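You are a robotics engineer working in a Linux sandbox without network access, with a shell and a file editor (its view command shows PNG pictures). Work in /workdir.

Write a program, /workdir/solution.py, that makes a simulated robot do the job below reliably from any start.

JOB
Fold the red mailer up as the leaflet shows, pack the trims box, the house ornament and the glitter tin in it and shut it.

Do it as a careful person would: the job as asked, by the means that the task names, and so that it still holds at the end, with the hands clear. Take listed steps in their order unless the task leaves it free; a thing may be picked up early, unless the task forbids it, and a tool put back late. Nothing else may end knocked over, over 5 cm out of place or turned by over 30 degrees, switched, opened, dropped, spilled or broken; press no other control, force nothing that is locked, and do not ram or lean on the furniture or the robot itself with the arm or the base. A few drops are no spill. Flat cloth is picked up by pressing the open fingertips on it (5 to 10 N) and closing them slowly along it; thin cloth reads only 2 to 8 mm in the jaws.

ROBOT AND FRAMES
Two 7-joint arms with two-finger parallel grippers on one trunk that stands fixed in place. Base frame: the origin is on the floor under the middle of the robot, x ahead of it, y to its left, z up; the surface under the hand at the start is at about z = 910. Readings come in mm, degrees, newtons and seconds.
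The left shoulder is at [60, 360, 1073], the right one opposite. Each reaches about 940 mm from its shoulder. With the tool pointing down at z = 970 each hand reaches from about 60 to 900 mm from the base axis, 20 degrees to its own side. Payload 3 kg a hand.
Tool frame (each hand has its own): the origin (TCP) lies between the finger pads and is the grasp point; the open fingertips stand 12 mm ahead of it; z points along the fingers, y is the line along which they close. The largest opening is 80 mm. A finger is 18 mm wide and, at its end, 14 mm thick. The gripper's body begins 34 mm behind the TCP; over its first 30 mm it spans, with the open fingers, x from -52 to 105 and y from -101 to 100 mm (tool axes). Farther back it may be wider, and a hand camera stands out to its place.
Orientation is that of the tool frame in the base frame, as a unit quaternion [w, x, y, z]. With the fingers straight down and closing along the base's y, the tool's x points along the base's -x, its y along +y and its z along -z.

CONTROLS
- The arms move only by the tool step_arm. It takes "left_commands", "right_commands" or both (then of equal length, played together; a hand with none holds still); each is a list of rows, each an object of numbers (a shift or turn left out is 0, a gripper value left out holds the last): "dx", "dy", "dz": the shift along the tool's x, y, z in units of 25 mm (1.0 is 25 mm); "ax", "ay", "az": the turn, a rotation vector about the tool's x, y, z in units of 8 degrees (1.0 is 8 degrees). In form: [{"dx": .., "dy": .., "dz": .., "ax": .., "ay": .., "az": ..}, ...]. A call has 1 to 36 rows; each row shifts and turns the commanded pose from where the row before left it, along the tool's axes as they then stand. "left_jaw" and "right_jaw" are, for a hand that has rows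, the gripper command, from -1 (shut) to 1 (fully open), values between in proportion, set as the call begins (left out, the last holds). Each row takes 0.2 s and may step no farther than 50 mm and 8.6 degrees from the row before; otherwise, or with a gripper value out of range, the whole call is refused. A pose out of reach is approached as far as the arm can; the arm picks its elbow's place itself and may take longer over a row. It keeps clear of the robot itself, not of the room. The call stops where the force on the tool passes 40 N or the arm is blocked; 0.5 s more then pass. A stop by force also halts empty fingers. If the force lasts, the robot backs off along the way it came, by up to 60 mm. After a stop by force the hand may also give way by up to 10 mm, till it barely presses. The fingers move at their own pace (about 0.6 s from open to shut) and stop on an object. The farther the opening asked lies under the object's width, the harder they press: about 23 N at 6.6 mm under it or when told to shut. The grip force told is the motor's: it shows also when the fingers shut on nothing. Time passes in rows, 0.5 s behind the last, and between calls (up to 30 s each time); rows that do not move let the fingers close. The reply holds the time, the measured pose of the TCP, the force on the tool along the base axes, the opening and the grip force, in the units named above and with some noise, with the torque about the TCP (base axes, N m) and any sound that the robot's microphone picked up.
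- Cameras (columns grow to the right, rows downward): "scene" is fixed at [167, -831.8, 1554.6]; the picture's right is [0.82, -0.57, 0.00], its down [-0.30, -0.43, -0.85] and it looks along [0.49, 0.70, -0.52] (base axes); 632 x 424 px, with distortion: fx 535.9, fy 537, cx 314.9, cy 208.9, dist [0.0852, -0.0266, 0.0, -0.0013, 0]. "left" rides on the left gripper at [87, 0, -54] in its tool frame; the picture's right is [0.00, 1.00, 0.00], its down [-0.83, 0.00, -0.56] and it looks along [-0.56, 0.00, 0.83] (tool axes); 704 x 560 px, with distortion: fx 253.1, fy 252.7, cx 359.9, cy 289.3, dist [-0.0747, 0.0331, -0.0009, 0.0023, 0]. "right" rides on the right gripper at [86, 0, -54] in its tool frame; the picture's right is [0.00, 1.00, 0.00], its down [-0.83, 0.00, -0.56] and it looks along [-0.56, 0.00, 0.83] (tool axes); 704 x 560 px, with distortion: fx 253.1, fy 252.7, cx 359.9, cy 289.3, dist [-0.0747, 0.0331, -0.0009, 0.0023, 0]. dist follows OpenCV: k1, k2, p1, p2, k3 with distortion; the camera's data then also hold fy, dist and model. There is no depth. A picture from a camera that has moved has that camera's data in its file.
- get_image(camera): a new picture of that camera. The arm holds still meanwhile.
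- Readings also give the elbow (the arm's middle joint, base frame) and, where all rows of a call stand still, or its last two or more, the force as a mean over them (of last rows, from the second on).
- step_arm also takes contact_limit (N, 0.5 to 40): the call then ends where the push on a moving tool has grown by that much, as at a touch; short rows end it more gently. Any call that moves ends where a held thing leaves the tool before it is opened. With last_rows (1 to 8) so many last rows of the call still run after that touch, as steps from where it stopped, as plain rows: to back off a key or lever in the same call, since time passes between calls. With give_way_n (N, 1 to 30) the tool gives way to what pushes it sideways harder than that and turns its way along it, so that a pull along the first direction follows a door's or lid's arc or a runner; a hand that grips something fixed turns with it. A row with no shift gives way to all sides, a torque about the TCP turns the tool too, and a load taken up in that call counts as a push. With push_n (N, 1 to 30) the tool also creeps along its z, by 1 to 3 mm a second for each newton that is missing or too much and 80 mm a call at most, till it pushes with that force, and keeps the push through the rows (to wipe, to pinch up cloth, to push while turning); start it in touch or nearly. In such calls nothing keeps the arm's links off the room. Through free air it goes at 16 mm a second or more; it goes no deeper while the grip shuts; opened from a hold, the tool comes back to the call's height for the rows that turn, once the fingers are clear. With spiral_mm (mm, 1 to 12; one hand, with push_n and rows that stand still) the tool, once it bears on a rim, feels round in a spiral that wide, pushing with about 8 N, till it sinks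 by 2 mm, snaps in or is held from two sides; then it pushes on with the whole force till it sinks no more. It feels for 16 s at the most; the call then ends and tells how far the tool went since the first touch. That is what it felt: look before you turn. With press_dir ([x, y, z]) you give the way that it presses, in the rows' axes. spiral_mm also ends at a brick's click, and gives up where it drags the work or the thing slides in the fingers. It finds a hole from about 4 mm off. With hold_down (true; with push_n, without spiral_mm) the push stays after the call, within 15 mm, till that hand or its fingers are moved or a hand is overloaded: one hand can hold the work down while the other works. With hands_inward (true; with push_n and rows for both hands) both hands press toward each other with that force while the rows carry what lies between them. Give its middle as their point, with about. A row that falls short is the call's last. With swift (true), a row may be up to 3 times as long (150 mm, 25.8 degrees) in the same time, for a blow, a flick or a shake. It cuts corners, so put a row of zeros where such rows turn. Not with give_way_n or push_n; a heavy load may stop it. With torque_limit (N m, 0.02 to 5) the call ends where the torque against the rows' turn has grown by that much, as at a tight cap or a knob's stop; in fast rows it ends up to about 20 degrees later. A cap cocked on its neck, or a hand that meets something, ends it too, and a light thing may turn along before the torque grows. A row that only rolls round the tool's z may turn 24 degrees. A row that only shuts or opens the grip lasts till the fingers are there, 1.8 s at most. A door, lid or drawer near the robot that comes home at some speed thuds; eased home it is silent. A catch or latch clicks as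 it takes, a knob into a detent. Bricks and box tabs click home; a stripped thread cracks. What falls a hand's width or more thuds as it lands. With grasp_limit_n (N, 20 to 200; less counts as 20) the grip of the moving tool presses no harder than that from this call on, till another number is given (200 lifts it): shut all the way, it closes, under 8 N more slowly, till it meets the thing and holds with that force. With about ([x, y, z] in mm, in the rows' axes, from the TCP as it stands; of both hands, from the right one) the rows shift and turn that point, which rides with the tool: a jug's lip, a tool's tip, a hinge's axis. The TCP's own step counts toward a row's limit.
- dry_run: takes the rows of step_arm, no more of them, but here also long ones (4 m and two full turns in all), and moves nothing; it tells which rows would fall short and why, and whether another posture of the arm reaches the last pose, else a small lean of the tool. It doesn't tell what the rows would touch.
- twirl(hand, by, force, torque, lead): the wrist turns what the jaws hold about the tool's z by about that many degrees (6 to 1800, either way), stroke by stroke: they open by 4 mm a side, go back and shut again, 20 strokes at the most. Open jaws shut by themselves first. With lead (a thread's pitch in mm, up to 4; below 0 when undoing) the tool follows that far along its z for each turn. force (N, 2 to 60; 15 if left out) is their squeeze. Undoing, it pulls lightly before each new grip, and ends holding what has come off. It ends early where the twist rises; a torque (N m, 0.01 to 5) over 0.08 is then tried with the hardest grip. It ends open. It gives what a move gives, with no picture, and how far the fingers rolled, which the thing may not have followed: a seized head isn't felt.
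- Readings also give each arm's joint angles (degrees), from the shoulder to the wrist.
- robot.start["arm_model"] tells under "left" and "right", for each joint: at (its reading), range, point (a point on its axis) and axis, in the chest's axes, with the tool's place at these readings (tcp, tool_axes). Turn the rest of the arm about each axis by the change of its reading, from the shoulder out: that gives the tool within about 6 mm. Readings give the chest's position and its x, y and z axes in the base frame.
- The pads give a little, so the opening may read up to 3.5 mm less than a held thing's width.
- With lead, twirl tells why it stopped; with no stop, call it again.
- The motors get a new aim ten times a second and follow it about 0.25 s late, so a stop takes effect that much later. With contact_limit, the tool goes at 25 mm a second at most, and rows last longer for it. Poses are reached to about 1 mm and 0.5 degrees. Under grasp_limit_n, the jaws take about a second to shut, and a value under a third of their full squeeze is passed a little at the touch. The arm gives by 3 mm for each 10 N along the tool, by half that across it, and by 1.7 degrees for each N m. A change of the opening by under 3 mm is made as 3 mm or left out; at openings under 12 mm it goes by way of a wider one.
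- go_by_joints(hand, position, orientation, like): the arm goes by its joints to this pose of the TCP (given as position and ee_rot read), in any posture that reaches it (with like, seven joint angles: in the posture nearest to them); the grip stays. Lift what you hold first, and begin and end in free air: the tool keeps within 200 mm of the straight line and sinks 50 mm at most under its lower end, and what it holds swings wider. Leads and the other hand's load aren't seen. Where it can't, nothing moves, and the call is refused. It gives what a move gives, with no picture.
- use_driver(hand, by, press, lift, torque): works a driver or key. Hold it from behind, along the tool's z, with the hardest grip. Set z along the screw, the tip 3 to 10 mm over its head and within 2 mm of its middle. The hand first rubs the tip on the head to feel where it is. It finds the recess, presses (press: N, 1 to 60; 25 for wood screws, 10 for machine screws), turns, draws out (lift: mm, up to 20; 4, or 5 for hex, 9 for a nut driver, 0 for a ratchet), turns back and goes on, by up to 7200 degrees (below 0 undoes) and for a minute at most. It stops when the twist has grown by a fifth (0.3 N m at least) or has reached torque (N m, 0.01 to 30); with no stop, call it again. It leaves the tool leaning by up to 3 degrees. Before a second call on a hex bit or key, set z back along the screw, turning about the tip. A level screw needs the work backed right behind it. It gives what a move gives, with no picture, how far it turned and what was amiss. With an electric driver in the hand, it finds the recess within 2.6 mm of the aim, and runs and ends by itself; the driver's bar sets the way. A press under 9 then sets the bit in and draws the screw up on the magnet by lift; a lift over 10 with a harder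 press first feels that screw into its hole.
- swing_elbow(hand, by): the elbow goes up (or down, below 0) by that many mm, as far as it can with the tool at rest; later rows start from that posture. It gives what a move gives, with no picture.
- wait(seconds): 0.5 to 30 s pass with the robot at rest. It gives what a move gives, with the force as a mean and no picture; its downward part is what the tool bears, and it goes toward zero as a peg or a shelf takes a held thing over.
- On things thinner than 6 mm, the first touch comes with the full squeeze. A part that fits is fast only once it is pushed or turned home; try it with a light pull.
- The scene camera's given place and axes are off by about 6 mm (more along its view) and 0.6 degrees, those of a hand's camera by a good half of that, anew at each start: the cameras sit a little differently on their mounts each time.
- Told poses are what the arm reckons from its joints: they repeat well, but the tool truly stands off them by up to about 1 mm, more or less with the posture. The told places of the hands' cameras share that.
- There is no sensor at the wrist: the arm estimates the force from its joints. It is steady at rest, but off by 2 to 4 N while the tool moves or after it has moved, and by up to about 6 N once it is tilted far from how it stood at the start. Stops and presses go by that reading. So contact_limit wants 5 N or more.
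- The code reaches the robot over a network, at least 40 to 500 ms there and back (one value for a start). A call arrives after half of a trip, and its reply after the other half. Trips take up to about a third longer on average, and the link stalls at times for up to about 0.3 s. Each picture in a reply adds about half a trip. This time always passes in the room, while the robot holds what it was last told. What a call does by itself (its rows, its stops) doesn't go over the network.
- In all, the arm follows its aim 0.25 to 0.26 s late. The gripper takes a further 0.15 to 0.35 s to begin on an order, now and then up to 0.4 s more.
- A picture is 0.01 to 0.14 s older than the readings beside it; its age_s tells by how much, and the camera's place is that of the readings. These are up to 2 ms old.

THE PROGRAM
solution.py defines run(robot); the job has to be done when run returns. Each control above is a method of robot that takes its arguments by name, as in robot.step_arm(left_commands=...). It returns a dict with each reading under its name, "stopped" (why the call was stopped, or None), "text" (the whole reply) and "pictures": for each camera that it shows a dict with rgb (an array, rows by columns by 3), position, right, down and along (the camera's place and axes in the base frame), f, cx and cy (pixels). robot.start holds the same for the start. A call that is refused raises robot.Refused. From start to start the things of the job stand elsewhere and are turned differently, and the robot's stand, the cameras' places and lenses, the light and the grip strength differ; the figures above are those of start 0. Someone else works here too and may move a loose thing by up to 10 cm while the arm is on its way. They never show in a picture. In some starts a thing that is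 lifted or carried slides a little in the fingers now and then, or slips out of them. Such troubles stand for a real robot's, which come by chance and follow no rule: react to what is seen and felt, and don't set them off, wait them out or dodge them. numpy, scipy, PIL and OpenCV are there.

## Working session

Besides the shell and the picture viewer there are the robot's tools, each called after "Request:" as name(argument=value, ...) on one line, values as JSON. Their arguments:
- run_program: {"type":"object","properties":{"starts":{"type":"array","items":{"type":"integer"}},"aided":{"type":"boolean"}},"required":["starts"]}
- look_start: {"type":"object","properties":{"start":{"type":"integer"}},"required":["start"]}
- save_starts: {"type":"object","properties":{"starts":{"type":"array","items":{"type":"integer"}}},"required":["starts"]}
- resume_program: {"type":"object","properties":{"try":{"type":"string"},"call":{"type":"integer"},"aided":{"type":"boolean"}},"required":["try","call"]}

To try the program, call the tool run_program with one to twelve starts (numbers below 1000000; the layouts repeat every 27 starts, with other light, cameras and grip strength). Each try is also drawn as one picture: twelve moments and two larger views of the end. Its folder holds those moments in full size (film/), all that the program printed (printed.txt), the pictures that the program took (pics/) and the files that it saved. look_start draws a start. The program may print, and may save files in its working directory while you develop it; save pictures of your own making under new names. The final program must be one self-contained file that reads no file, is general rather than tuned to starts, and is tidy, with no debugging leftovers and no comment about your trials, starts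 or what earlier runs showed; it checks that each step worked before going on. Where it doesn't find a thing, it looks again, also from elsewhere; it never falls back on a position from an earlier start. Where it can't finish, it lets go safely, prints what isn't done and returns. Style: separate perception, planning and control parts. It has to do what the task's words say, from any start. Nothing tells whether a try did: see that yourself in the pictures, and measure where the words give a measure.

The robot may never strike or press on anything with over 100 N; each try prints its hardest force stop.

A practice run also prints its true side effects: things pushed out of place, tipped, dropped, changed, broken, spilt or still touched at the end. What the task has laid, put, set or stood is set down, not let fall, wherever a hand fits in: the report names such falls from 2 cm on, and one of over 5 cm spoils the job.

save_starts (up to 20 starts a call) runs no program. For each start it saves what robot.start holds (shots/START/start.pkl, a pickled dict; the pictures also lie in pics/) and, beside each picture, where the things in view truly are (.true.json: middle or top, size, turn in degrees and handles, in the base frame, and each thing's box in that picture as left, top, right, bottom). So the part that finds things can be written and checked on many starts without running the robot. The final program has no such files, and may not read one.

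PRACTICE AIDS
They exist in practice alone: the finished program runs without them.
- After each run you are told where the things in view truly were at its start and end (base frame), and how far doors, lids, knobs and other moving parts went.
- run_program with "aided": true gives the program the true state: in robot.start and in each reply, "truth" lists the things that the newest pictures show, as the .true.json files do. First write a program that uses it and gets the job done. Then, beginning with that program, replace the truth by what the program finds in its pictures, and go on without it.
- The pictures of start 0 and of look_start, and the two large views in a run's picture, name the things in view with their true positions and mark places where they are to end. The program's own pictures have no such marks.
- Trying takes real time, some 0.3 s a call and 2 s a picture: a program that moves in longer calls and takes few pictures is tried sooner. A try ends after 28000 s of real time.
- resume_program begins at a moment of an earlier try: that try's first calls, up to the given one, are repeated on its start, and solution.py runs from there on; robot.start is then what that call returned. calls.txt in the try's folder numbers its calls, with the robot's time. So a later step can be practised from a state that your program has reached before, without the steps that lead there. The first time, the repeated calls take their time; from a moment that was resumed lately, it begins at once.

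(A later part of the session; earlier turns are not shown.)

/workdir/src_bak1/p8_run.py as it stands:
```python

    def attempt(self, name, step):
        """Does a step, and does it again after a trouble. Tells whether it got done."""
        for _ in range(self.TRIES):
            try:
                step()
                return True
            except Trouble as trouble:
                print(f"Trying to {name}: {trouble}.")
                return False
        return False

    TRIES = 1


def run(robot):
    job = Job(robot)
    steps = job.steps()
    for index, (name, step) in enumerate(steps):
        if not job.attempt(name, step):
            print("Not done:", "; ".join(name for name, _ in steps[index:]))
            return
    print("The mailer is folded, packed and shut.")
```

View /workdir/view/a.png

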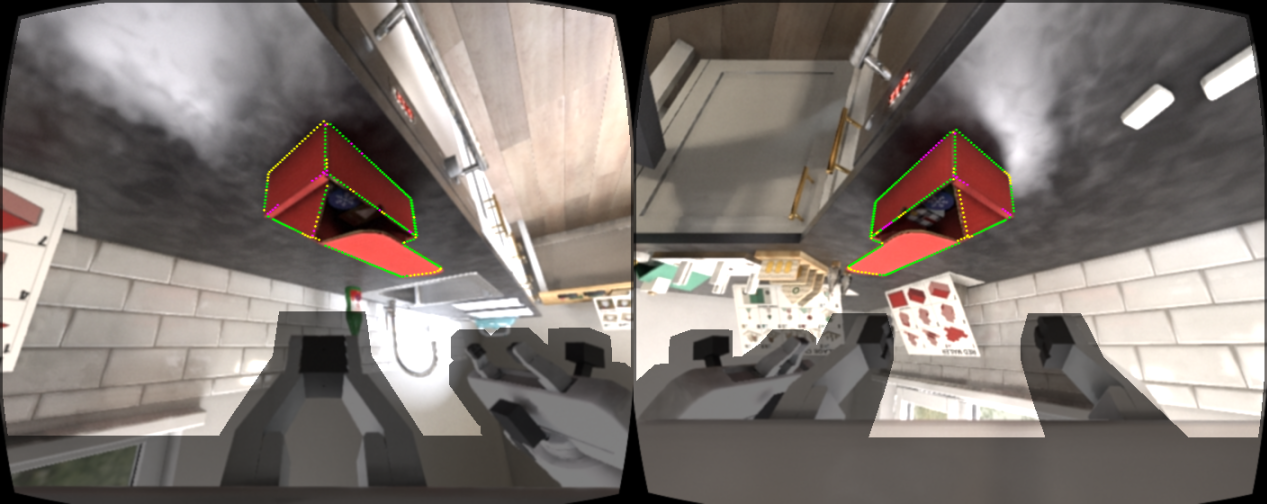

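```bash
cd /workdir && wc -l src/*.py && cat build.sh && cat src/p1_model.py
```

```text
   217 src/p1_model.py
   283 src/p2_see.py
   172 src/p3_things.py
   103 src/p3_world.py
   168 src/p4_poses.py
   262 src/p4_room.py
   209 src/p5_control.py
   321 src/p6_job.py
   327 src/p7_fold.py
    22 src/p8_run.py
  2084 total
cd /workdir; cat src/p?_*.py > main.py
"""Fold a roll-end mailer, pack three things in it and shut it, with two arms.

Lengths are in mm, angles in degrees, poses are 4 x 4 matrices. The mailer's frame has its origin
under the middle of the base panel, with u (x) to the right, v (y) toward the lid and z up.
The parts of this file: models, perception, planning, control and the job's steps.
"""
import itertools
import re
from functools import partial

import cv2
import numpy as np
from scipy import ndimage
from scipy.spatial.transform import Rotation

SIDES = {"right": 1, "left": -1}


class Trouble(Exception):
    """A step did not go as planned."""


# =================================================================================================
# Models: poses, the mailer, the things and the hand
# =================================================================================================

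def sin(angle):
    return np.sin(np.radians(angle))


def cos(angle):
    return np.cos(np.radians(angle))


def bearing(x, y):
    return np.degrees(np.arctan2(y, x))


def wrap(angle, period=360):
    return (angle + period / 2) % period - period / 2


def shift(x=0.0, y=0.0, z=0.0):
    pose = np.eye(4)
    pose[:3, 3] = x, y, z
    return pose


def turn(axis, angle, about=(0, 0, 0)):
    """A turn about the line along "x", "y" or "z" through the given point."""
    i, j = {"x": (1, 2), "y": (2, 0), "z": (0, 1)}[axis]
    pose = np.eye(4)
    pose[i, i] = pose[j, j] = cos(angle)
    pose[j, i], pose[i, j] = sin(angle), -sin(angle)
    pose[:3, 3] = about - pose[:3, :3] @ about
    return pose


def make_pose(position, axes):
    pose = shift(*position)
    pose[:3, :3] = axes[:3, :3]
    return pose


def inverse(pose):
    return make_pose(-pose[:3, :3].T @ pose[:3, 3], pose[:3, :3].T)


def apply(pose, points):
    return np.asarray(points, float) @ pose[:3, :3].T + pose[:3, 3]


def flat_pose(x, y, z, yaw):
    return shift(x, y, z) @ turn("z", yaw)


def yaw_of(pose):
    return bearing(pose[0, 0], pose[1, 0])


def mirrored(pose, side):
    """A tool pose written for the mailer's right side (1), on the given side."""
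    return np.diag([side, 1.0, 1, 1]) @ pose @ np.diag([1.0, side, 1, 1])


def downward(azimuth, pitch=0.0, roll=0.0):
    """The hand pointing down, its camera toward the azimuth. Pitch leans its top toward the
    camera, roll leans it toward the tool's y."""
    return turn("z", azimuth) @ np.diag([1.0, -1, -1, 1]) @ turn("y", -pitch) @ turn("x", roll)


def pointing(z, x):
    """The hand with its fingers along z and its camera toward x."""
    return make_pose((0, 0, 0), np.column_stack([x, np.cross(z, x), z]))


def placed(point, axes, tool_point=(0, 0, 0)):
    """The tool pose with these axes that has its tool_point at the point."""
    return make_pose(point - axes[:3, :3] @ tool_point, axes)


def backed(pose, distance):
    return pose @ shift(z=-distance)


def raised(pose, height):
    return shift(z=height) @ pose


CARD = 3.0                                       # thickness; the creases lie in its middle
FRONT_V, BACK_V, LID_V, TUCK_V = -54.1, 54.1, 122.1, 226.0
EAR_U, WING_U, OUTER_U, TOP_U, INNER_U, END_U = 94.9, 86.7, 98.3, 166.2, 173.1, 238.5
FRONT_HEIGHT = 67.3


def blank_panels():
    """name: (parent, the crease's axis, its place, its sense, outline) of the flat blank."""
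    def strip(u, v0, v1):
        return [(-u, v0), (u, v0), (u, v1), (-u, v1)]

    panels = {
        "base": (None, "x", 0, 0, strip(OUTER_U, FRONT_V, BACK_V)),
        "front": ("base", "x", FRONT_V, -1, strip(EAR_U, FRONT_V - FRONT_HEIGHT, FRONT_V)),
        "back": ("base", "x", BACK_V, 1, strip(EAR_U, BACK_V, LID_V)),
        "lid": ("back", "x", LID_V, 1, strip(WING_U, LID_V, TUCK_V)),
        "tuck": ("lid", "x", TUCK_V, 1, [(-82, TUCK_V), (82, TUCK_V), (82, 270), (76, 281),
                                         (65, 286.6), (-65, 286.6), (-76, 281), (-82, 270)]),
    }
    ear = [(EAR_U, 57), (144.3, 57), (144.3, 103.7), (118, 118.2), (EAR_U, 119.3)]
    flaps = {
        "front ear": ("front", EAR_U, [(u, -v) for u, v in ear]),
        "back ear": ("back", EAR_U, ear),
        "wing": ("lid", WING_U, [(WING_U, 123), (105, 127.6), (123, 140), (136, 153.5), (145.3, 168.5),
                                 (145.3, 198), (WING_U, 219.3)]),
        "outer": ("base", OUTER_U, [(OUTER_U, -55.4), (TOP_U, -55.4), (TOP_U, 55.4),
                                    (OUTER_U, 55.4)]),
        "top": ("outer", TOP_U, [(TOP_U, -51.4), (INNER_U, -51.4), (INNER_U, 51.4), (TOP_U, 51.4)]),
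        "inner": ("top", INNER_U, [(INNER_U, -51.4), (END_U, -47.9), (END_U, 47.9), (INNER_U, 51.4)]),
    }
    for (side, sign), (name, (parent, u, outline)) in itertools.product(SIDES.items(), flaps.items()):
        parent = f"{side} {parent}" if parent in flaps else parent
        panels[f"{side} {name}"] = (parent, "y", sign * u, -sign, [(sign * a, b) for a, b in outline])
    return panels


PANELS = blank_panels()
CREASES = list(PANELS)[1:]


def hangs_on(panel, crease):
    return panel is not None and (panel == crease or hangs_on(PANELS[panel][0], crease))


BEYOND = {crease: np.array([hangs_on(panel, crease) for panel in PANELS]) for crease in CREASES}


def crease_turn(name, angle):
    """How a panel moves against its parent when its crease is folded by the angle."""
    _, axis, place, sense, _ = PANELS[name]
    about = (0, place, CARD / 2) if axis == "x" else (place, 0, CARD / 2)
    return turn(axis, sense * angle, about)


def mailer_pose(state):
    return flat_pose(state["x"], state["y"], state["z"], state["yaw"])


def panel_poses(state):
    """The poses of all panels, from a state that holds x, y, z, yaw and the creases' angles."""
    poses = {"base": mailer_pose(state)}
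    for name in CREASES:
        poses[name] = poses[PANELS[name][0]] @ crease_turn(name, state[name])
    return np.array(list(poses.values()))


THING_HEIGHT = 18.0
THINGS = {                                       # outlines seen from above; the width is along x
    "trims box": [(-25, -40), (25, -40), (25, 40), (-25, 40)],
    "house ornament": [(-25, -37.5), (25, -37.5), (25, 12.5), (0, 37.5), (-25, 12.5)],
    "glitter tin": [(26 * cos(a), 26 * sin(a)) for a in range(0, 360, 20)],
}

TIP = 12.0                                       # the fingertips stand this far ahead of the TCP
FINGER = 14.0                                    # a fingertip's thickness
HALF_FINGER = 9.0                                # half of its width
OPEN = 80.0
WRIST = 220.0                                    # the wrist lies this far behind the TCP


def corners(xs, ys, zs):
    return list(itertools.product(xs, ys, zs))


def hand_parts(opening):
    """The gripper as convex parts, each given by its corners in the tool frame."""
    parts = [
        corners((-19, 19), (-101, 101), (-34,)) + corners((-26, 26), (-98, 98), (-100,)),
        corners((-34, 34), (-90, 90), (-105, -150)),
        corners((-52, -26), (-17, 17), (-45, -82)),
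        [(x, y, z) for x, z in ((78, -61), (96, -48), (110, -69), (91, -83)) for y in (-14, 14)],
        [(x, y, z) for x, z in ((26, -90), (26, -102), (82, -66), (86, -78)) for y in (-6, 6)],
        [(45 * cos(a), 45 * sin(a), z) for a in range(0, 360, 45) for z in (-105, -WRIST - 50)],
    ]
    for s in (1, -1):
        pad, back = s * opening / 2, s * (opening / 2 + FINGER)
        waist = corners((-HALF_FINGER, HALF_FINGER), (pad, back), (-8,))
        parts.append(waist + corners((-HALF_FINGER, HALF_FINGER), (pad, back), (TIP,)))
        parts.append(waist + corners((-10.5, 10.5), (pad + 2 * s, back + 12 * s), (-34,)))
    return [np.array(part, float) for part in parts]


def wire_points(part, count):
    """Points on the lines between all the corners of a convex part."""
    first, second = np.triu_indices(len(part), 1)
    share = np.linspace(0, 1, count)[:, None, None]
    return (part[first] * share + part[second] * (1 - share)).reshape(-1, 3)
```

```bash
cd /workdir && cat src/p4_poses.py src/p5_control.py
```

```text
# =================================================================================================
# Planning: tool poses in the mailer's frame, written for the right hand and the right side
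# =================================================================================================

LOOKOUTS = (placed((160, -110, 235), downward(-45, 35)), placed((130, -130, 280), downward(-75, 25)))
LOBBY = (240, -85, 185)                          # a place where the hand can turn freely
FRONT_PAD = (-HALF_FINGER, 0, TIP)               # the fingertips' edge on the side without camera
REAR_PAD = (HALF_FINGER, 0, TIP)                 # and the one on the camera's side


def folded(*creases):
    """The move of the last panel in a chain of (crease, angle)."""
    pose = np.eye(4)
    for name, angle in creases:
        pose = pose @ crease_turn(name if name in PANELS else f"right {name}", angle)
    return pose


def sweep(start, end, step):
    """Angles from the start to the end, no more than a step apart."""
    return np.linspace(start, end, int(np.ceil(abs(end - start) / step)) + 1)


def tipped(roll, pivot, pitch=0.0):
    """The mailer rolled up about the line u = pivot, and pitched up about its front crease."""
    return turn("y", roll * np.sign(pivot), (pivot, 0, 0)) @ turn("x", pitch, (0, FRONT_V, 0))


BASE_HOLD = placed((58, 25, CARD), downward(-90, -15), FRONT_PAD)
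MIDDLE_HOLD = placed((30, -12, CARD), downward(-90, 2), REAR_PAD)
FLAP_HOLD = placed((205, 0, CARD), downward(0, 15), REAR_PAD)
TOP_HOLD = turn("y", -8, (96, 0, 70.9)) @ placed((96, 0, 70.9), pointing((-1, 0, 0), (0, 0, 1)), FRONT_PAD)

FRONT_FINGER = (HALF_FINGER, OPEN / 2, TIP)


def front_lift(angle, gap=0.0):
    """One open finger behind the front wall; while that lies flat, it comes from under the rim."""
    lean = np.interp(angle, (15, 60), (40, 3))
    slope, overlap = min(lean, 90 - angle), np.interp(angle, (15, 50), (15.5, 12.5))
    rim = apply(folded(("front", angle)), (80, FRONT_V - FRONT_HEIGHT, -gap))
    return placed(rim + overlap * np.array([0, sin(slope), -cos(slope)]),
                  turn("x", lean) @ downward(0, 25), FRONT_FINGER)


def front_pinch(u, angle, height=34.0, pitch=0.0):
    """The front wall between the fingers, from above."""
    return folded(("front", angle - 90)) @ placed((u, FRONT_V, CARD / 2 + height), downward(0, pitch))


def wing_pinch(bend, lag=0.0, skew=5.0, v=183.0):
    """A wing between the fingers, from the side, in the lid's frame."""
    axes = turn("x", -lag) @ turn("z", skew) @ pointing((-1, 0, 0), (0, 1, 0))
    return folded(("wing", bend)) @ placed((113, v, CARD / 2), axes)


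def lid_lever(angle):
    """One open finger, from the side, behind the wing of a lid that is in line with the back wall."""
    axes = turn("y", -9) @ turn("x", min(angle, 90)) @ wing_pinch(0)
    return placed(apply(folded(("back", angle)), (116, BACK_V + 121, 0)), axes, (-HALF_FINGER, OPEN / 2, 0))


def back_press(angle):
    """The shut fingers on the outside of the back wall."""
    return placed(apply(folded(("back", angle)), (30, BACK_V + 59, 0)), downward(90, 8), FRONT_PAD)


def back_ear_pinch(angle, wall, skew=38.0):
    axes = turn("z", -skew) @ pointing((0, -1, 0), (1, 0, 0))
    return folded(("back", wall), ("back ear", angle)) @ placed((137, 100, CARD / 2), axes)


def front_ear_pinch(angle, wall):
    axes = pointing((0, 1, 0), (-1, 0, 0))
    return folded(("front", wall), ("front ear", angle)) @ placed((130, -100, CARD / 2), axes)


def ear_press(wall, angle):
    """The back of one open finger on the outside of the "front" or "back" wall's ear."""
    ear = folded((wall, 87), (f"{wall} ear", angle))
    if wall == "back":
        axes = downward(-90, np.interp(angle, (100, 150), (37, 42)), -10)
        return placed(apply(ear, (EAR_U + 28, BACK_V + 49, 0)), axes, (-HALF_FINGER, OPEN / 2 + FINGER, TIP))
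    return placed(apply(ear, (EAR_U + 32, FRONT_V - 45, 0)), downward(-90, -3, -15),
                  (HALF_FINGER, OPEN / 2 + FINGER, TIP))


ROLL_OPENING = 50.0


def side_roll(angle):
    """The inner fingertip behind the side flap, whose end points that far round from the counter.
    Up to 90 degrees the whole flap rises; from there on its inner wall rolls in."""
    lean = np.interp(angle, (0, 55, 130, 180, 200), (55, 40, 40, 10, 0))
    axes = downward(-90, np.interp(angle, (70, 110), (0, 18)), -lean)
    v = np.interp(angle, (65, 100, 150, 200), (0, -18, -18, -7))
    if angle <= 90:
        finger = (np.interp(angle, (70, 90), (0, HALF_FINGER)), ROLL_OPENING / 2 + FINGER, TIP)
        return placed(apply(folded(("outer", angle)), (OUTER_U + 122, v, 0)), axes, finger)
    hinge = flat_pose(OUTER_U - np.interp(angle, (90, 180), (0, 4)), v, 69.4, 0) @ turn("y", -angle)
    radius = np.interp(angle, (90, 125, 150, 180, 240), (52, 48, 35, 31, 45))
    finger = (HALF_FINGER, ROLL_OPENING / 2 + np.interp(angle + lean, (165, 185), (FINGER, 0)), TIP)
    return placed(apply(hinge, (radius, 0, -CARD / 2)), axes, finger)


def side_catch(roll, pivot, angle, gap):
    """The fingertip that far under the side flap of a mailer that is rolled up."""
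    point = apply(tipped(roll, pivot) @ folded(("outer", angle)), (OUTER_U + 122, 0, -gap))
    return placed(point, side_roll(roll + angle), (0, ROLL_OPENING / 2 + FINGER, TIP))


def side_pinch(opening, z, pitch=9.0):
    """The rolled side wall between the fingers, the outer one on its outer face."""
    return placed((100.5 - opening / 2, -2.5, z), downward(-90, pitch))


def lid_prop(angle):
    """The shut fingers behind the top of the upright lid, which leans with the back wall."""
    return placed((35, BACK_V + CARD / 2 + 206 * cos(angle) / sin(angle), 207), downward(-90, 28), REAR_PAD)


def wing_press(angle):
    """The tip of one open finger on the outside of the wing of the upright lid."""
    wing = folded(("back", np.interp(angle, (60, 120), (89.5, 87.5))),
                  ("lid", np.interp(angle, (0, 15, 60, 110, 170), (0, 4, 2, -3, -9))), ("wing", angle))
    axes = downward(-90, np.interp(angle, (0, 140), (0, 40)), -18)
    tip = np.array(corners((-HALF_FINGER, HALF_FINGER), (OPEN / 2, OPEN / 2 + FINGER), (TIP,)))
    stand_off = (apply(axes, tip - tip.mean(0)) @ wing[:3, 2]).max()
    point = apply(wing, (WING_U + np.interp(angle, (0, 90), (42, 36)), LID_V + 56, -stand_off))
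    return placed(point, axes, tip.mean(0))


def tuck_fork(lid, angle, lead):
    """The tuck flap between the fingers, which lead its turn by that much."""
    axes = turn("x", lead) @ pointing((0, -1, 0), (1, 0, 0))
    return folded(("back", 89), ("lid", lid), ("tuck", angle)) @ placed((0, TUCK_V + 44, CARD / 2), axes)


def tuck_steer(lid):
    """The shut fingers on the tuck flap, which they fold in as they bring the lid down."""
    angle = np.interp(lid, (-2, 14, 28, 48, 58, 71), (38, 58, 80, 114, 115, 110))
    point = apply(folded(("back", 89), ("lid", lid), ("tuck", angle)), (-15, TUCK_V + 33, 0))
    return placed(point, downward(90, -np.interp(lid + angle, (45, 100, 170), (20, 35, 86))), FRONT_PAD)


def lid_press(angle):
    """The shut fingers on top of the lid, near its front."""
    return placed(apply(folded(("back", 89), ("lid", angle)), (0, TUCK_V - 16, 0)), downward(90, -14), FRONT_PAD)


def fold_reached(pose, tool_point, wall):
    """How far the "front" or "back" wall is folded while that point of the tool presses on it."""
    _, v, z = apply(pose, tool_point)
    return bearing(v - BACK_V if wall == "back" else FRONT_V - v, z - CARD / 2) + 1.5


SLOTS = {"trims box": -1, "house ornament": 1, "glitter tin": 0}


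def slot_pose(name):
    """Where a thing is let go. The hand is wider than the box, so it leans in for the outer two,
    which come to stand on their inner edges."""
    side = SLOTS[name]
    if not side:
        return shift(0, 3, 19.5)
    return turn("y", -20 * side, (29 * side, 0, CARD)) @ shift(54 * side, 3, CARD + 0.5)

# =================================================================================================
# Control
# =================================================================================================

class OutOfReach(Trouble):
    """The arm can't follow a path; nothing of its last part was moved."""


class LostGrip(Trouble):
    """What a hand held has left its fingers."""


def rotation_between(a, b):
    return Rotation.from_matrix(a[:3, :3].T @ b[:3, :3]).as_rotvec(degrees=True)


def lean_and_azimuth(pose, hand):
    """The hand's lean as a rotation vector, and its camera's azimuth within the wrist's range."""
    z = pose[:3, 2]
    axis = np.cross((0, 0, -1.0), z)
    size = np.linalg.norm(axis)
    lean = axis / max(size, 1e-9) * bearing(-z[2], size)
    x = Rotation.from_rotvec(-lean, degrees=True).apply(pose[:3, 0])
    lowest = (-70 if hand == "left" else -290) - 60 * z[1]
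    return lean, (bearing(x[0], x[1]) - lowest) % 360 + lowest


def between(a, b, hand, step, swing=7.5):
    """Poses from a to b, no more than a step and a swing apart, b included."""
    way, rotation = b[:3, 3] - a[:3, 3], rotation_between(a, b)
    angle = np.linalg.norm(rotation)
    if angle < 25:
        def axes(k):
            return a[:3, :3] @ Rotation.from_rotvec(rotation * k, degrees=True).as_matrix()
    else:
        (lean, azimuth), (end_lean, end_azimuth) = lean_and_azimuth(a, hand), lean_and_azimuth(b, hand)
        angle = abs(end_azimuth - azimuth) + np.linalg.norm(end_lean - lean)

        def axes(k):
            leaning = Rotation.from_rotvec(lean + (end_lean - lean) * k, degrees=True).as_matrix()
            return leaning @ downward(azimuth + (end_azimuth - azimuth) * k)[:3, :3]
    count = int(np.ceil(max(np.linalg.norm(way) / step, angle / swing, 0.5) - 1e-6))
    return [make_pose(a[:3, 3] + way * k, axes(k)) for k in np.arange(1, count + 1) / count]


def rows_along(poses):
    rows = []
    for a, b in zip(poses, poses[1:]):
        values = [*apply(inverse(a), b[:3, 3]) / 25, *rotation_between(a, b) / 8]
        rows.append(dict(zip(("dx", "dy", "dz", "ax", "ay", "az"), map(float, values))))
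    return rows


ELBOW_UP = (0, -25, 20, 143, 35, 36, -45)        # joint angles of either arm at its lookout
ELBOW_OUT = (-80, 45, 125, 142, -55, 40, 30)


class Arms:
    """Moves the hands along base frame poses and keeps the newest readings."""

    ROWS = 36

    def __init__(self, robot):
        self.robot, self.reading = robot, robot.start
        self.aim = {hand: self.pose(hand) for hand in SIDES}
        self.asked = dict.fromkeys(SIDES, OPEN)
        self.leaning = {}                        # hand: how its aim was shifted to press straight
        self.trail = []                          # (poses, openings) that lead back to free air
        self.clicks = 0

    def pose(self, hand):
        quaternion = np.roll(self.reading[f"{hand}_ee_rot"], -1)
        return make_pose(self.reading[f"{hand}_position"], Rotation.from_quat(quaternion).as_matrix())

    def force(self, hand):
        return np.array(self.reading[f"{hand}_force"])

    def opening(self, hand):
        return self.reading[f"{hand}_gripper_width"]

    def view(self, camera, picture=None):
        if picture is None:
            reply = self.robot.get_image(camera=camera)
            self.clicks += "click" in self._heard(reply)
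            picture = reply["pictures"][camera]
        hands = {hand: (self.pose(hand), self.opening(hand), np.array(self.reading[f"{hand}_elbow"]))
                 for hand in SIDES}
        return View(camera, picture, hands)

    def reaches(self, paths):
        """Whether the arms can follow the paths, told without moving."""
        return self._in_reach({f"{hand}_commands": rows_along([self.aim[hand], *poses[:self.ROWS]])
                               for hand, poses in self._fill(paths, 120, 25).items()})

    def move(self, paths, jaws=None, step=40.0, settle=False, carrying=False, **options):
        """Moves each hand through its poses. jaws: the openings asked as the move begins.
        settle: the move ends in free air, where the aim can be set to the measured pose.
        carrying: it is a trouble if what the fingers hold leaves them."""
        ahead = self._fill(paths, step)
        openings = {f"{hand}_jaw": float(opening) * 2 / OPEN - 1 for hand, opening in (jaws or {}).items()}
        self.trail.append(({hand: [self.aim[hand]] for hand in paths}, dict(self.asked)))
        self.asked.update(jaws or {})
        while any(ahead.values()):
            commands = {f"{hand}_commands": rows_along([self.aim[hand], *poses[:self.ROWS]])
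                        for hand, poses in ahead.items()}
            length = max(sum(np.abs(list(row.values())).sum() for row in rows) for rows in commands.values())
            if length > 2.5 and not self._in_reach(commands):
                raise OutOfReach(f"a move of the {' and '.join(paths)} hand is out of reach")
            try:
                self.reading = self.robot.step_arm(**commands, **openings, **options)
            except self.robot.Refused as refusal:
                raise Trouble(f"a move was refused: {refusal}")
            self.clicks += "click" in self._heard(self.reading)
            stop = self.reading["stopped"]
            row = re.search(r"row (\d+)", stop or "")
            done = min(int(row.group(1)) - 1 if row else self.ROWS, len(next(iter(ahead.values()))) - bool(stop))
            for hand, poses in ahead.items():
                self.trail[-1][0][hand] += poses[:done]
                self.aim[hand] = self.trail[-1][0][hand][-1]
            ahead = {hand: poses[done:] for hand, poses in ahead.items()}
            if not stop:
                continue
            self.aim.update({hand: self.pose(hand) for hand in paths})
            if "held thing" not in stop:
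                raise Trouble(stop.split(";")[0])
            if carrying:
                self.forget(*paths)
                raise LostGrip("the thing left the fingers")
            ahead = self._fill(ahead, step)
        if settle:
            self.aim.update({hand: self.pose(hand) for hand in paths})

    def take_posture(self, hand, joints):
        """Keeps the tool's pose, in free air, and bends the arm about as the joint angles say."""
        if np.abs(np.subtract(self.reading[f"{hand}_joint angles"], joints)[[0, 2]]).max() < 45:
            return
        quaternion = np.roll(Rotation.from_matrix(self.aim[hand][:3, :3]).as_quat(), 1)
        try:
            self.reading = self.robot.go_by_joints(hand=hand, position=self.aim[hand][:3, 3].tolist(),
                                                   orientation=quaternion.tolist(), like=list(joints))
        except self.robot.Refused:
            return
        self.aim[hand] = self.pose(hand)

    def set_jaws(self, hand, opening, rows=4):
        """Gives the fingers time to get to the opening or to meet something. Tells where they are."""
        self.move({hand: [self.aim[hand]] * rows}, {hand: opening})
        return self.opening(hand)

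    def press(self, hand, pose, force):
        """Presses down at the pose and stays so, without dragging what is under the fingers."""
        self.move({hand: [raised(pose, 3)]})
        options = dict(push_n=force, press_dir=[float(-a) for a in pose[2, :3]], hold_down=True)
        self.leaning[hand] = np.zeros(3)
        self.move({hand: [self.aim[hand]] * 6}, **options)
        self.leaning[hand] = self.force(hand) * (0.3, 0.3, 0)
        self.move({hand: [shift(*self.leaning[hand]) @ self.aim[hand]] * 2}, **options)
        del self.trail[-2:]

    def ease_off(self, hand, height=20.0):
        """Ends a press."""
        start = shift(*-self.leaning.pop(hand)) @ self.aim[hand]
        try:
            self.move({hand: [raised(start, 9), raised(start, 9 + height)]}, step=3, settle=True)
        except Trouble:
            self.move({hand: [raised(self.aim[hand], height)]}, step=3, settle=True)
        self.trail.pop()

    def forget(self, *hands):
        """The hands are in free air, so their ways there need never be gone back."""
        for (poses, _), hand in itertools.product(self.trail, hands):
            poses.pop(hand, None)
        self.trail = [entry for entry in self.trail if entry[0]]

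    def go_back(self):
        """Takes the hands back the way they came, opening them where they had closed."""
        for hand in list(self.leaning):
            self.ease_off(hand)
        trail = list(self.trail)
        for poses, openings in reversed(trail):
            try:
                self.move({hand: path[::-1] for hand, path in poses.items()}, step=20)
                for hand in poses:
                    if openings[hand] > self.asked[hand]:
                        self.set_jaws(hand, openings[hand])
            except Trouble:
                continue
        self.trail = []

    def _fill(self, paths, step, swing=7.5):
        """Equally long lists of poses, a row apart, that lead through the paths."""
        filled = {}
        for hand, path in paths.items():
            filled[hand] = [pose for a, b in zip([self.aim[hand], *path], path)
                            for pose in between(a, b, hand, step, swing)]
        count = max(map(len, filled.values()))
        return {hand: poses + poses[-1:] * (count - len(poses)) for hand, poses in filled.items()}

    def _in_reach(self, commands):
        try:
            return self.robot.dry_run(**commands)["text"].startswith("every row is in reach")
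        except self.robot.Refused:
            return False

    @staticmethod
    def _heard(reply):
        return "".join(line for line in reply["text"].splitlines() if line.startswith("heard"))
```

```bash
cd /workdir && cat src/p6_job.py src/p8_run.py
```

```text
# =================================================================================================
# The job
# =================================================================================================

OTHER = {"right": "left", "left": "right"}
SURVEY = ((0, 70, -100, 20, 240), (-40, 80, -160, 32, 230), (-40, 170, 115, -20, 250))
SEARCH = (("right", 600, -150), ("right", 720, -50), ("right", 520, -280), ("left", 620, 250))


class Worker:
    """Looks and moves relative to the mailer. A left hand's poses are the right one's, mirrored."""

    def __init__(self, robot):
        self.arms, self.world = Arms(robot), World(910.0)
        self.room = self.work_pose = None
        self.setbacks = 0                        # how often the present step has gone wrong

    def at(self, hand, pose):
        return self.world.mailer @ mirrored(pose, SIDES[hand])

    def go(self, hand, *poses, jaw=None, **options):
        self.arms.move({hand: [self.at(hand, pose) for pose in poses]},
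                       None if jaw is None else {hand: jaw}, **options)

    def go_both(self, **paths):
        self.arms.move({hand: [self.at(hand, pose) for pose in poses] for hand, poses in paths.items()})

    def here(self, hand, measured=False):
        pose = self.arms.pose(hand) if measured else self.arms.aim[hand]
        return mirrored(inverse(self.world.mailer) @ pose, SIDES[hand])

    def approach(self, hand, *poses, jaw):
        """From free air to the first pose, which the hand turns for in the lobby, and on."""
        self.go(hand, make_pose(LOBBY, poses[0]), jaw=jaw)
        self.arms.forget(hand)
        self.go(hand, *poses, settle=True)

    def retire(self, hand, lookout=LOOKOUTS[0]):
        """From free air to the lookout."""
        here = self.here(hand)
        if np.abs(here - lookout).max() > 12:
            far = np.linalg.norm(here[:3, 3] - LOOKOUTS[0][:3, 3]) > 70
            self.go(hand, *[make_pose(LOBBY, here)] * int(far), lookout, lookout)
        self.arms.forget(hand)
        self.arms.take_posture(hand, ELBOW_UP)

    def look(self, moved=None):
        """Brings the hands to their lookouts and measures the mailer."""
        for lookout, cameras in zip(LOOKOUTS, (SIDES, (*SIDES, "scene"))):
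            for hand in SIDES:
                self.retire(hand, lookout)
            if self.world.track([self.arms.view(camera) for camera in cameras], moved or {}):
                return
        raise Trouble("the mailer isn't seen as it should be")

    def check_place(self, *hands):
        """Makes sure, just before a touch, that the mailer is still where it was measured."""
        world = self.world
        state, share = world.locate([self.arms.view(hand) for hand in hands], world.state)
        if share > 0.55 and np.linalg.norm(mailer_pose(state)[:3, 3] - world.mailer[:3, 3]) > 6:
            raise Trouble("the mailer has moved")
        if share < 0.45 and not self.setbacks:
            raise Trouble("the mailer isn't seen where it was")

    def shut_on_card(self, hand):
        if not 1.5 < self.arms.set_jaws(hand, 0) < 4.6:
            raise Trouble(f"the {hand} hand missed the card")

    def hold_front(self, hand, u, height=34.0, pitch=0.0):
        """Pinches the front wall. Gives the hand's pose."""
        pose = front_pinch(u, self.world.state["front"], height, pitch)
        self.approach(hand, raised(pose, 70), jaw=36)
        self.check_place(hand)
        self.go(hand, pose, step=15, settle=True)
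        self.shut_on_card(hand)
        return pose

    def let_go(self, hand, opening=30.0, distance=60.0):
        self.arms.set_jaws(hand, opening, rows=3)
        self.go(hand, backed(self.here(hand), distance))
        self.arms.forget(hand)

    def hold_down(self, hand, pose, force=25.0):
        self.arms.press(hand, self.at(hand, pose), force)

    def crease(self, hand, wall, pose_at, tool_point, angles, goal):
        """Presses a wall on through the angles till it is at the goal or resists. Gives the last."""
        for angle in angles:
            self.go(hand, pose_at(angle), pose_at(angle))
            if fold_reached(self.here(hand, True), tool_point, wall) > goal or self.arms.force(hand)[2] > 20:
                break
        return angle

    def require(self, names, least, most=180):
        for name in names:
            if not least <= self.world.state[name] <= most:
                raise Trouble(f"the {name} stands at {self.world.state[name]:.0f} degrees")


class Layout(Worker):
    """Surveys the counter, moves the things about and lays the blank out at the counter's edge."""

    def overlook(self, station):
        """Both hands look at the flat blank from one of the survey's stations."""
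        ahead, aside, azimuth, pitch, distance = station
        x, y, z = np.clip(apply(self.world.mailer, BLANK_MIDDLE), (520, 0, 0), (640, 180, 2000))
        poses = {hand: placed((x + ahead, y - side * aside, z), downward(side * azimuth, pitch), (0, 0, distance))
                 for hand, side in SIDES.items()}
        self.travel(**poses)
        return [self.arms.view(hand) for hand in SIDES]

    def travel(self, **poses):
        """Up, over and down."""
        aim = self.arms.aim
        self.arms.move({hand: [raised(aim[hand], 0.7 * max(pose[2, 3] - aim[hand][2, 3], 0)), pose, pose, pose]
                        for hand, pose in poses.items()}, settle=True)
        for hand in poses:
            self.arms.forget(hand)

    def stand_by(self, hand):
        self.travel(**{hand: placed((430, 60 - 330 * SIDES[hand], self.world.state["z"] + 280), downward(180))})

    def survey(self):
        world = self.world
        first = [self.arms.view(*pair) for pair in self.arms.robot.start["pictures"].items()]
        world.state, _ = search_blank(first, world.state)
        views = [view for station in SURVEY for view in self.overlook(station)] + [self.arms.view("scene")]
        world.state, _ = search_blank(views, world.state)
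        if not world.calibrate(views):
            raise Trouble("the flat blank wasn't found")
        edge = find_counter_edge(views + first, world.state)
        if edge is None:
            raise Trouble("the counter's edge wasn't found")
        for name in world.find_things(views, THINGS):
            views += self.seek(name)
        self.room = Room(carve_heights(views + first, world.state), world.state["z"], edge).without(world.things)
        self.work_pose = choose_work_pose(self.room)

    def seek(self, name):
        """Looks for a thing from above, where it was last and here and there. Gives the views."""
        views, stations = [], list(SEARCH)
        if name in self.world.things:
            x, y = self.world.things[name][:2, 3]
            stations.insert(0, ("right" if y < 150 else "left", min(x - 30, 700), y))
        for hand, x, y in stations:
            self.stand_by(OTHER[hand])
            self.travel(**{hand: placed((x, y, self.world.state["z"] + 290), downward(180, 10))})
            views.append(self.arms.view(hand))
            if not self.world.find_things(views[-1:], [name]):
                return views
        raise Trouble(f"the {name} wasn't found")

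    def look_round(self, name):
        """Looks straight down beside a thing, to see more exactly how much room there is."""
        x, y, z = self.world.things[name][:3, 3]
        hand, views = "right" if y < 150 else "left", []
        self.stand_by(OTHER[hand])
        for ahead, aside in ((-50, -50), (0, 50)):
            self.travel(**{hand: placed((min(x + ahead, 790), y + aside, z + 260), downward(-20 * SIDES[hand], -35))})
            views.append(self.arms.view(hand))
        self.room = self.room.lowered(carve_heights(views, self.world.state))

    def look_at_blank(self):
        views = self.overlook(SURVEY[0])
        state, share = self.world.locate(views, self.world.state)
        if share < 0.7:
            views += self.overlook(SURVEY[1])
            state, share = self.world.locate(views, search_blank(views, state)[0])
        if share < 0.6:
            raise Trouble("the flat blank wasn't found")
        self.world.expect(mailer_pose(state))

    def room_for(self, name, state=None):
        """The room with the mailer and all other things in it."""
        others = {other: pose for other, pose in self.world.things.items() if other != name}
        return self.room.holding(others, state or self.world.state)

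    def route(self, name, hand, end, points):
        detours = [apply(self.world.mailer, np.multiply(LOBBY, (side, 1, 1))) for side in (1, -1)]
        return plan_route(self.room_for(name), hand, self.arms.aim[hand], end, points, detours)

    def choose_grasp(self, name, plain):
        """The hand, its grasp in the thing's frame and its way there; None if none has room."""
        pose = self.world.things[name]
        for hand, grasp in plan_grasps(self.room_for(name), name, pose, plain)[:12]:
            self.stand_by(OTHER[hand])
            route = self.route(name, hand, way_down(pose @ grasp)[0], hand_points(GRASP_OPENING))
            if self.arms.reaches({hand: route + way_down(pose @ grasp)}):
                return hand, grasp, route
        return None

    def come_over(self, hand, name, route, opening):
        """Takes the route to above a thing. Tells whether that is still where it was."""
        before = self.world.things[name]
        self.arms.move({hand: [*route, route[-1]]}, {hand: opening}, settle=True)
        self.arms.forget(hand)
        if not self.world.track_thing([self.arms.view(hand)], name):
            self.seek(name)
            return False
        return displacement(name, before, self.world.things[name]) < 10

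    def pick_up(self, name, plain):
        """Takes a thing, with a plain grasp or with any; makes room for that first if need be.
        Gives the hand and its pose in the thing's frame."""
        looked = False
        for _ in range(8):
            choice = self.choose_grasp(name, plain)
            if choice:
                hand, grasp, route = choice
                if self.come_over(hand, name, route, GRASP_OPENING) and self.grip(hand, name, grasp):
                    return hand, grasp
            elif not looked:
                self.look_round(name)
                looked = True
            elif plain and self.choose_grasp(name, False):
                self.park(name, self.room.reserving([], self.work_pose))
            else:
                self.push_free(name)
        raise Trouble(f"the {name} could not be taken")

    def grip(self, hand, name, grasp):
        """From above a thing down to it and, with it, up a little. Tells whether it was caught."""
        arms, (above, near, pose) = self.arms, way_down(self.world.things[name] @ grasp)
        arms.move({hand: [near]}, step=20, settle=True)
        arms.move({hand: [pose]}, step=8)
        if 44 < arms.set_jaws(hand, 0, rows=5) < 64:
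            arms.move({hand: [raised(pose, 10), near]}, step=15, carrying=True)
            return True
        arms.set_jaws(hand, GRASP_OPENING)
        arms.move({hand: [near, above]}, step=20)
        arms.forget(hand)
        return False

    def push_free(self, name):
        """Pushes a thing that is hemmed in to where it can be taken."""
        arms = self.arms
        for hand, start, end, way in plan_pushes(self.room_for(name), name, self.world.things[name])[:10]:
            self.stand_by(OTHER[hand])
            route = self.route(name, hand, way_down(start)[0], hand_points(0))
            if arms.reaches({hand: [*route, start, end]}):
                break
        else:
            raise OutOfReach(f"there is no room to take the {name}")
        arms.move({hand: route}, {hand: 0}, settle=True)
        arms.move({hand: way_down(start)[1:]}, step=10)
        arms.move({hand: [end]}, step=6)
        arms.move({hand: way_down(shift(*-way * 5 / np.linalg.norm(way)) @ end)[::-1]}, step=15, settle=True)
        self.world.things[name] = shift(*way) @ self.world.things[name]
        self.seek(name)

    def carry(self, hand, name, grasp, end):
        load = apply(inverse(grasp), thing_points(name) - (0, 0, 8))
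        route = self.route(name, hand, end, np.vstack([hand_points(50), load]))
        self.arms.move({hand: [*route, end]}, step=25, carrying=True, settle=True)

    def park(self, name, taken):
        """Sets a thing down where it is out of the way and easy to take."""
        hand, grasp = self.pick_up(name, plain=False)
        arms, things = self.arms, self.world.things
        later = self.room_for(name, open_box(self.work_pose))
        spots = plan_parking(self.room_for(name), later, taken, name, things[name], hand, grasp)
        spot = next((spot for spot in spots[:10] if arms.reaches({hand: way_down(spot @ grasp)})), things[name])
        above, near, pose = way_down(spot @ grasp)
        self.carry(hand, name, grasp, near)
        arms.move({hand: [raised(pose, 0.7)] * 2}, step=8, carrying=True)
        arms.set_jaws(hand, GRASP_OPENING)
        arms.forget(hand)
        things[name] = spot
        self.come_over(hand, name, [near, above], GRASP_OPENING)

    def lay_out(self):
        """Clears the way and slides the blank till its front wall stands out over the edge."""
        seen = False
        for _ in range(16):
            off = inverse(self.work_pose) @ self.world.mailer
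            arrived = abs(off[0, 3]) < 12 and -10 < off[1, 3] < 3 and abs(yaw_of(off)) < 2
            path = [self.world.mailer] if arrived else plan_slide(self.room, self.world.mailer, self.work_pose)
            taken = self.room.reserving(path, self.work_pose)
            gaps = {name: taken.clearance([pose], thing_points(name))[0] for name, pose in self.world.things.items()}
            if min(gaps.values()) < 4:
                self.park(min(gaps, key=gaps.get), taken)
                seen = False
            elif not seen:
                self.look_at_blank()
                seen = True
            elif arrived:
                return
            else:
                self.slide(path)
                seen = False
        raise Trouble("the blank didn't get to the counter's edge")

    def slide(self, path):
        """Slides the blank along as much of the path as the hands can with one hold."""
        arms = self.arms

        def cage(poses, gap, height=0.0):
            return {hand: [raised(pose @ notch_pose(*notch, gap), height) for pose in poses]
                    for hand, notch in notches.items()}

        for count, notches in plan_strokes(self.room.holding(self.world.things), path)[:8]:
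            above, stroke = cage(path[:1], 5, 60), cage([*path[:count:3], path[count - 1]], 0)
            if arms.reaches({hand: above[hand] + stroke[hand] for hand in SIDES}):
                break
        else:
            raise OutOfReach("the blank can't be slid from where it lies")
        arms.move(cage(path[:1] * 3, 5, 60), dict.fromkeys(SIDES, NOTCH_OPENING), settle=True)
        arms.forget(*SIDES)
        self.check_place(*SIDES)
        try:
            arms.move(cage(path[:1], 5, 5), step=15, settle=True)
            arms.move(cage(path[:1], 5, -0.4), step=2)
            arms.move(cage(path[:1], 0.8, -0.4), step=3)
            arms.move(cage(path[:count], 0.8, -0.4), step=9)
            self.world.expect(path[count - 1])
            arms.move(cage([path[count - 1]], 2, 6), step=3)
        finally:
            arms.move({hand: [raised(arms.aim[hand], 55)] for hand in SIDES}, step=20)
            arms.forget(*SIDES)

    def attempt(self, name, step):
        """Does a step. After a trouble the hands go back to free air and the step begins anew, with
        a new look. Tells whether it got done."""
        for self.setbacks in range(self.TRIES):
            try:
                step()
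                return True
            except Trouble as trouble:
                print(f"Trying to {name}: {trouble}.")
                self.arms.go_back()
        return False


def run(robot):
    job = Job(robot)
    steps = job.steps()
    for index, (name, step) in enumerate(steps):
        if not job.attempt(name, step):
            print("Not done:", "; ".join(name for name, _ in steps[index:]))
            return
    print("The mailer is folded, packed and shut.")
```

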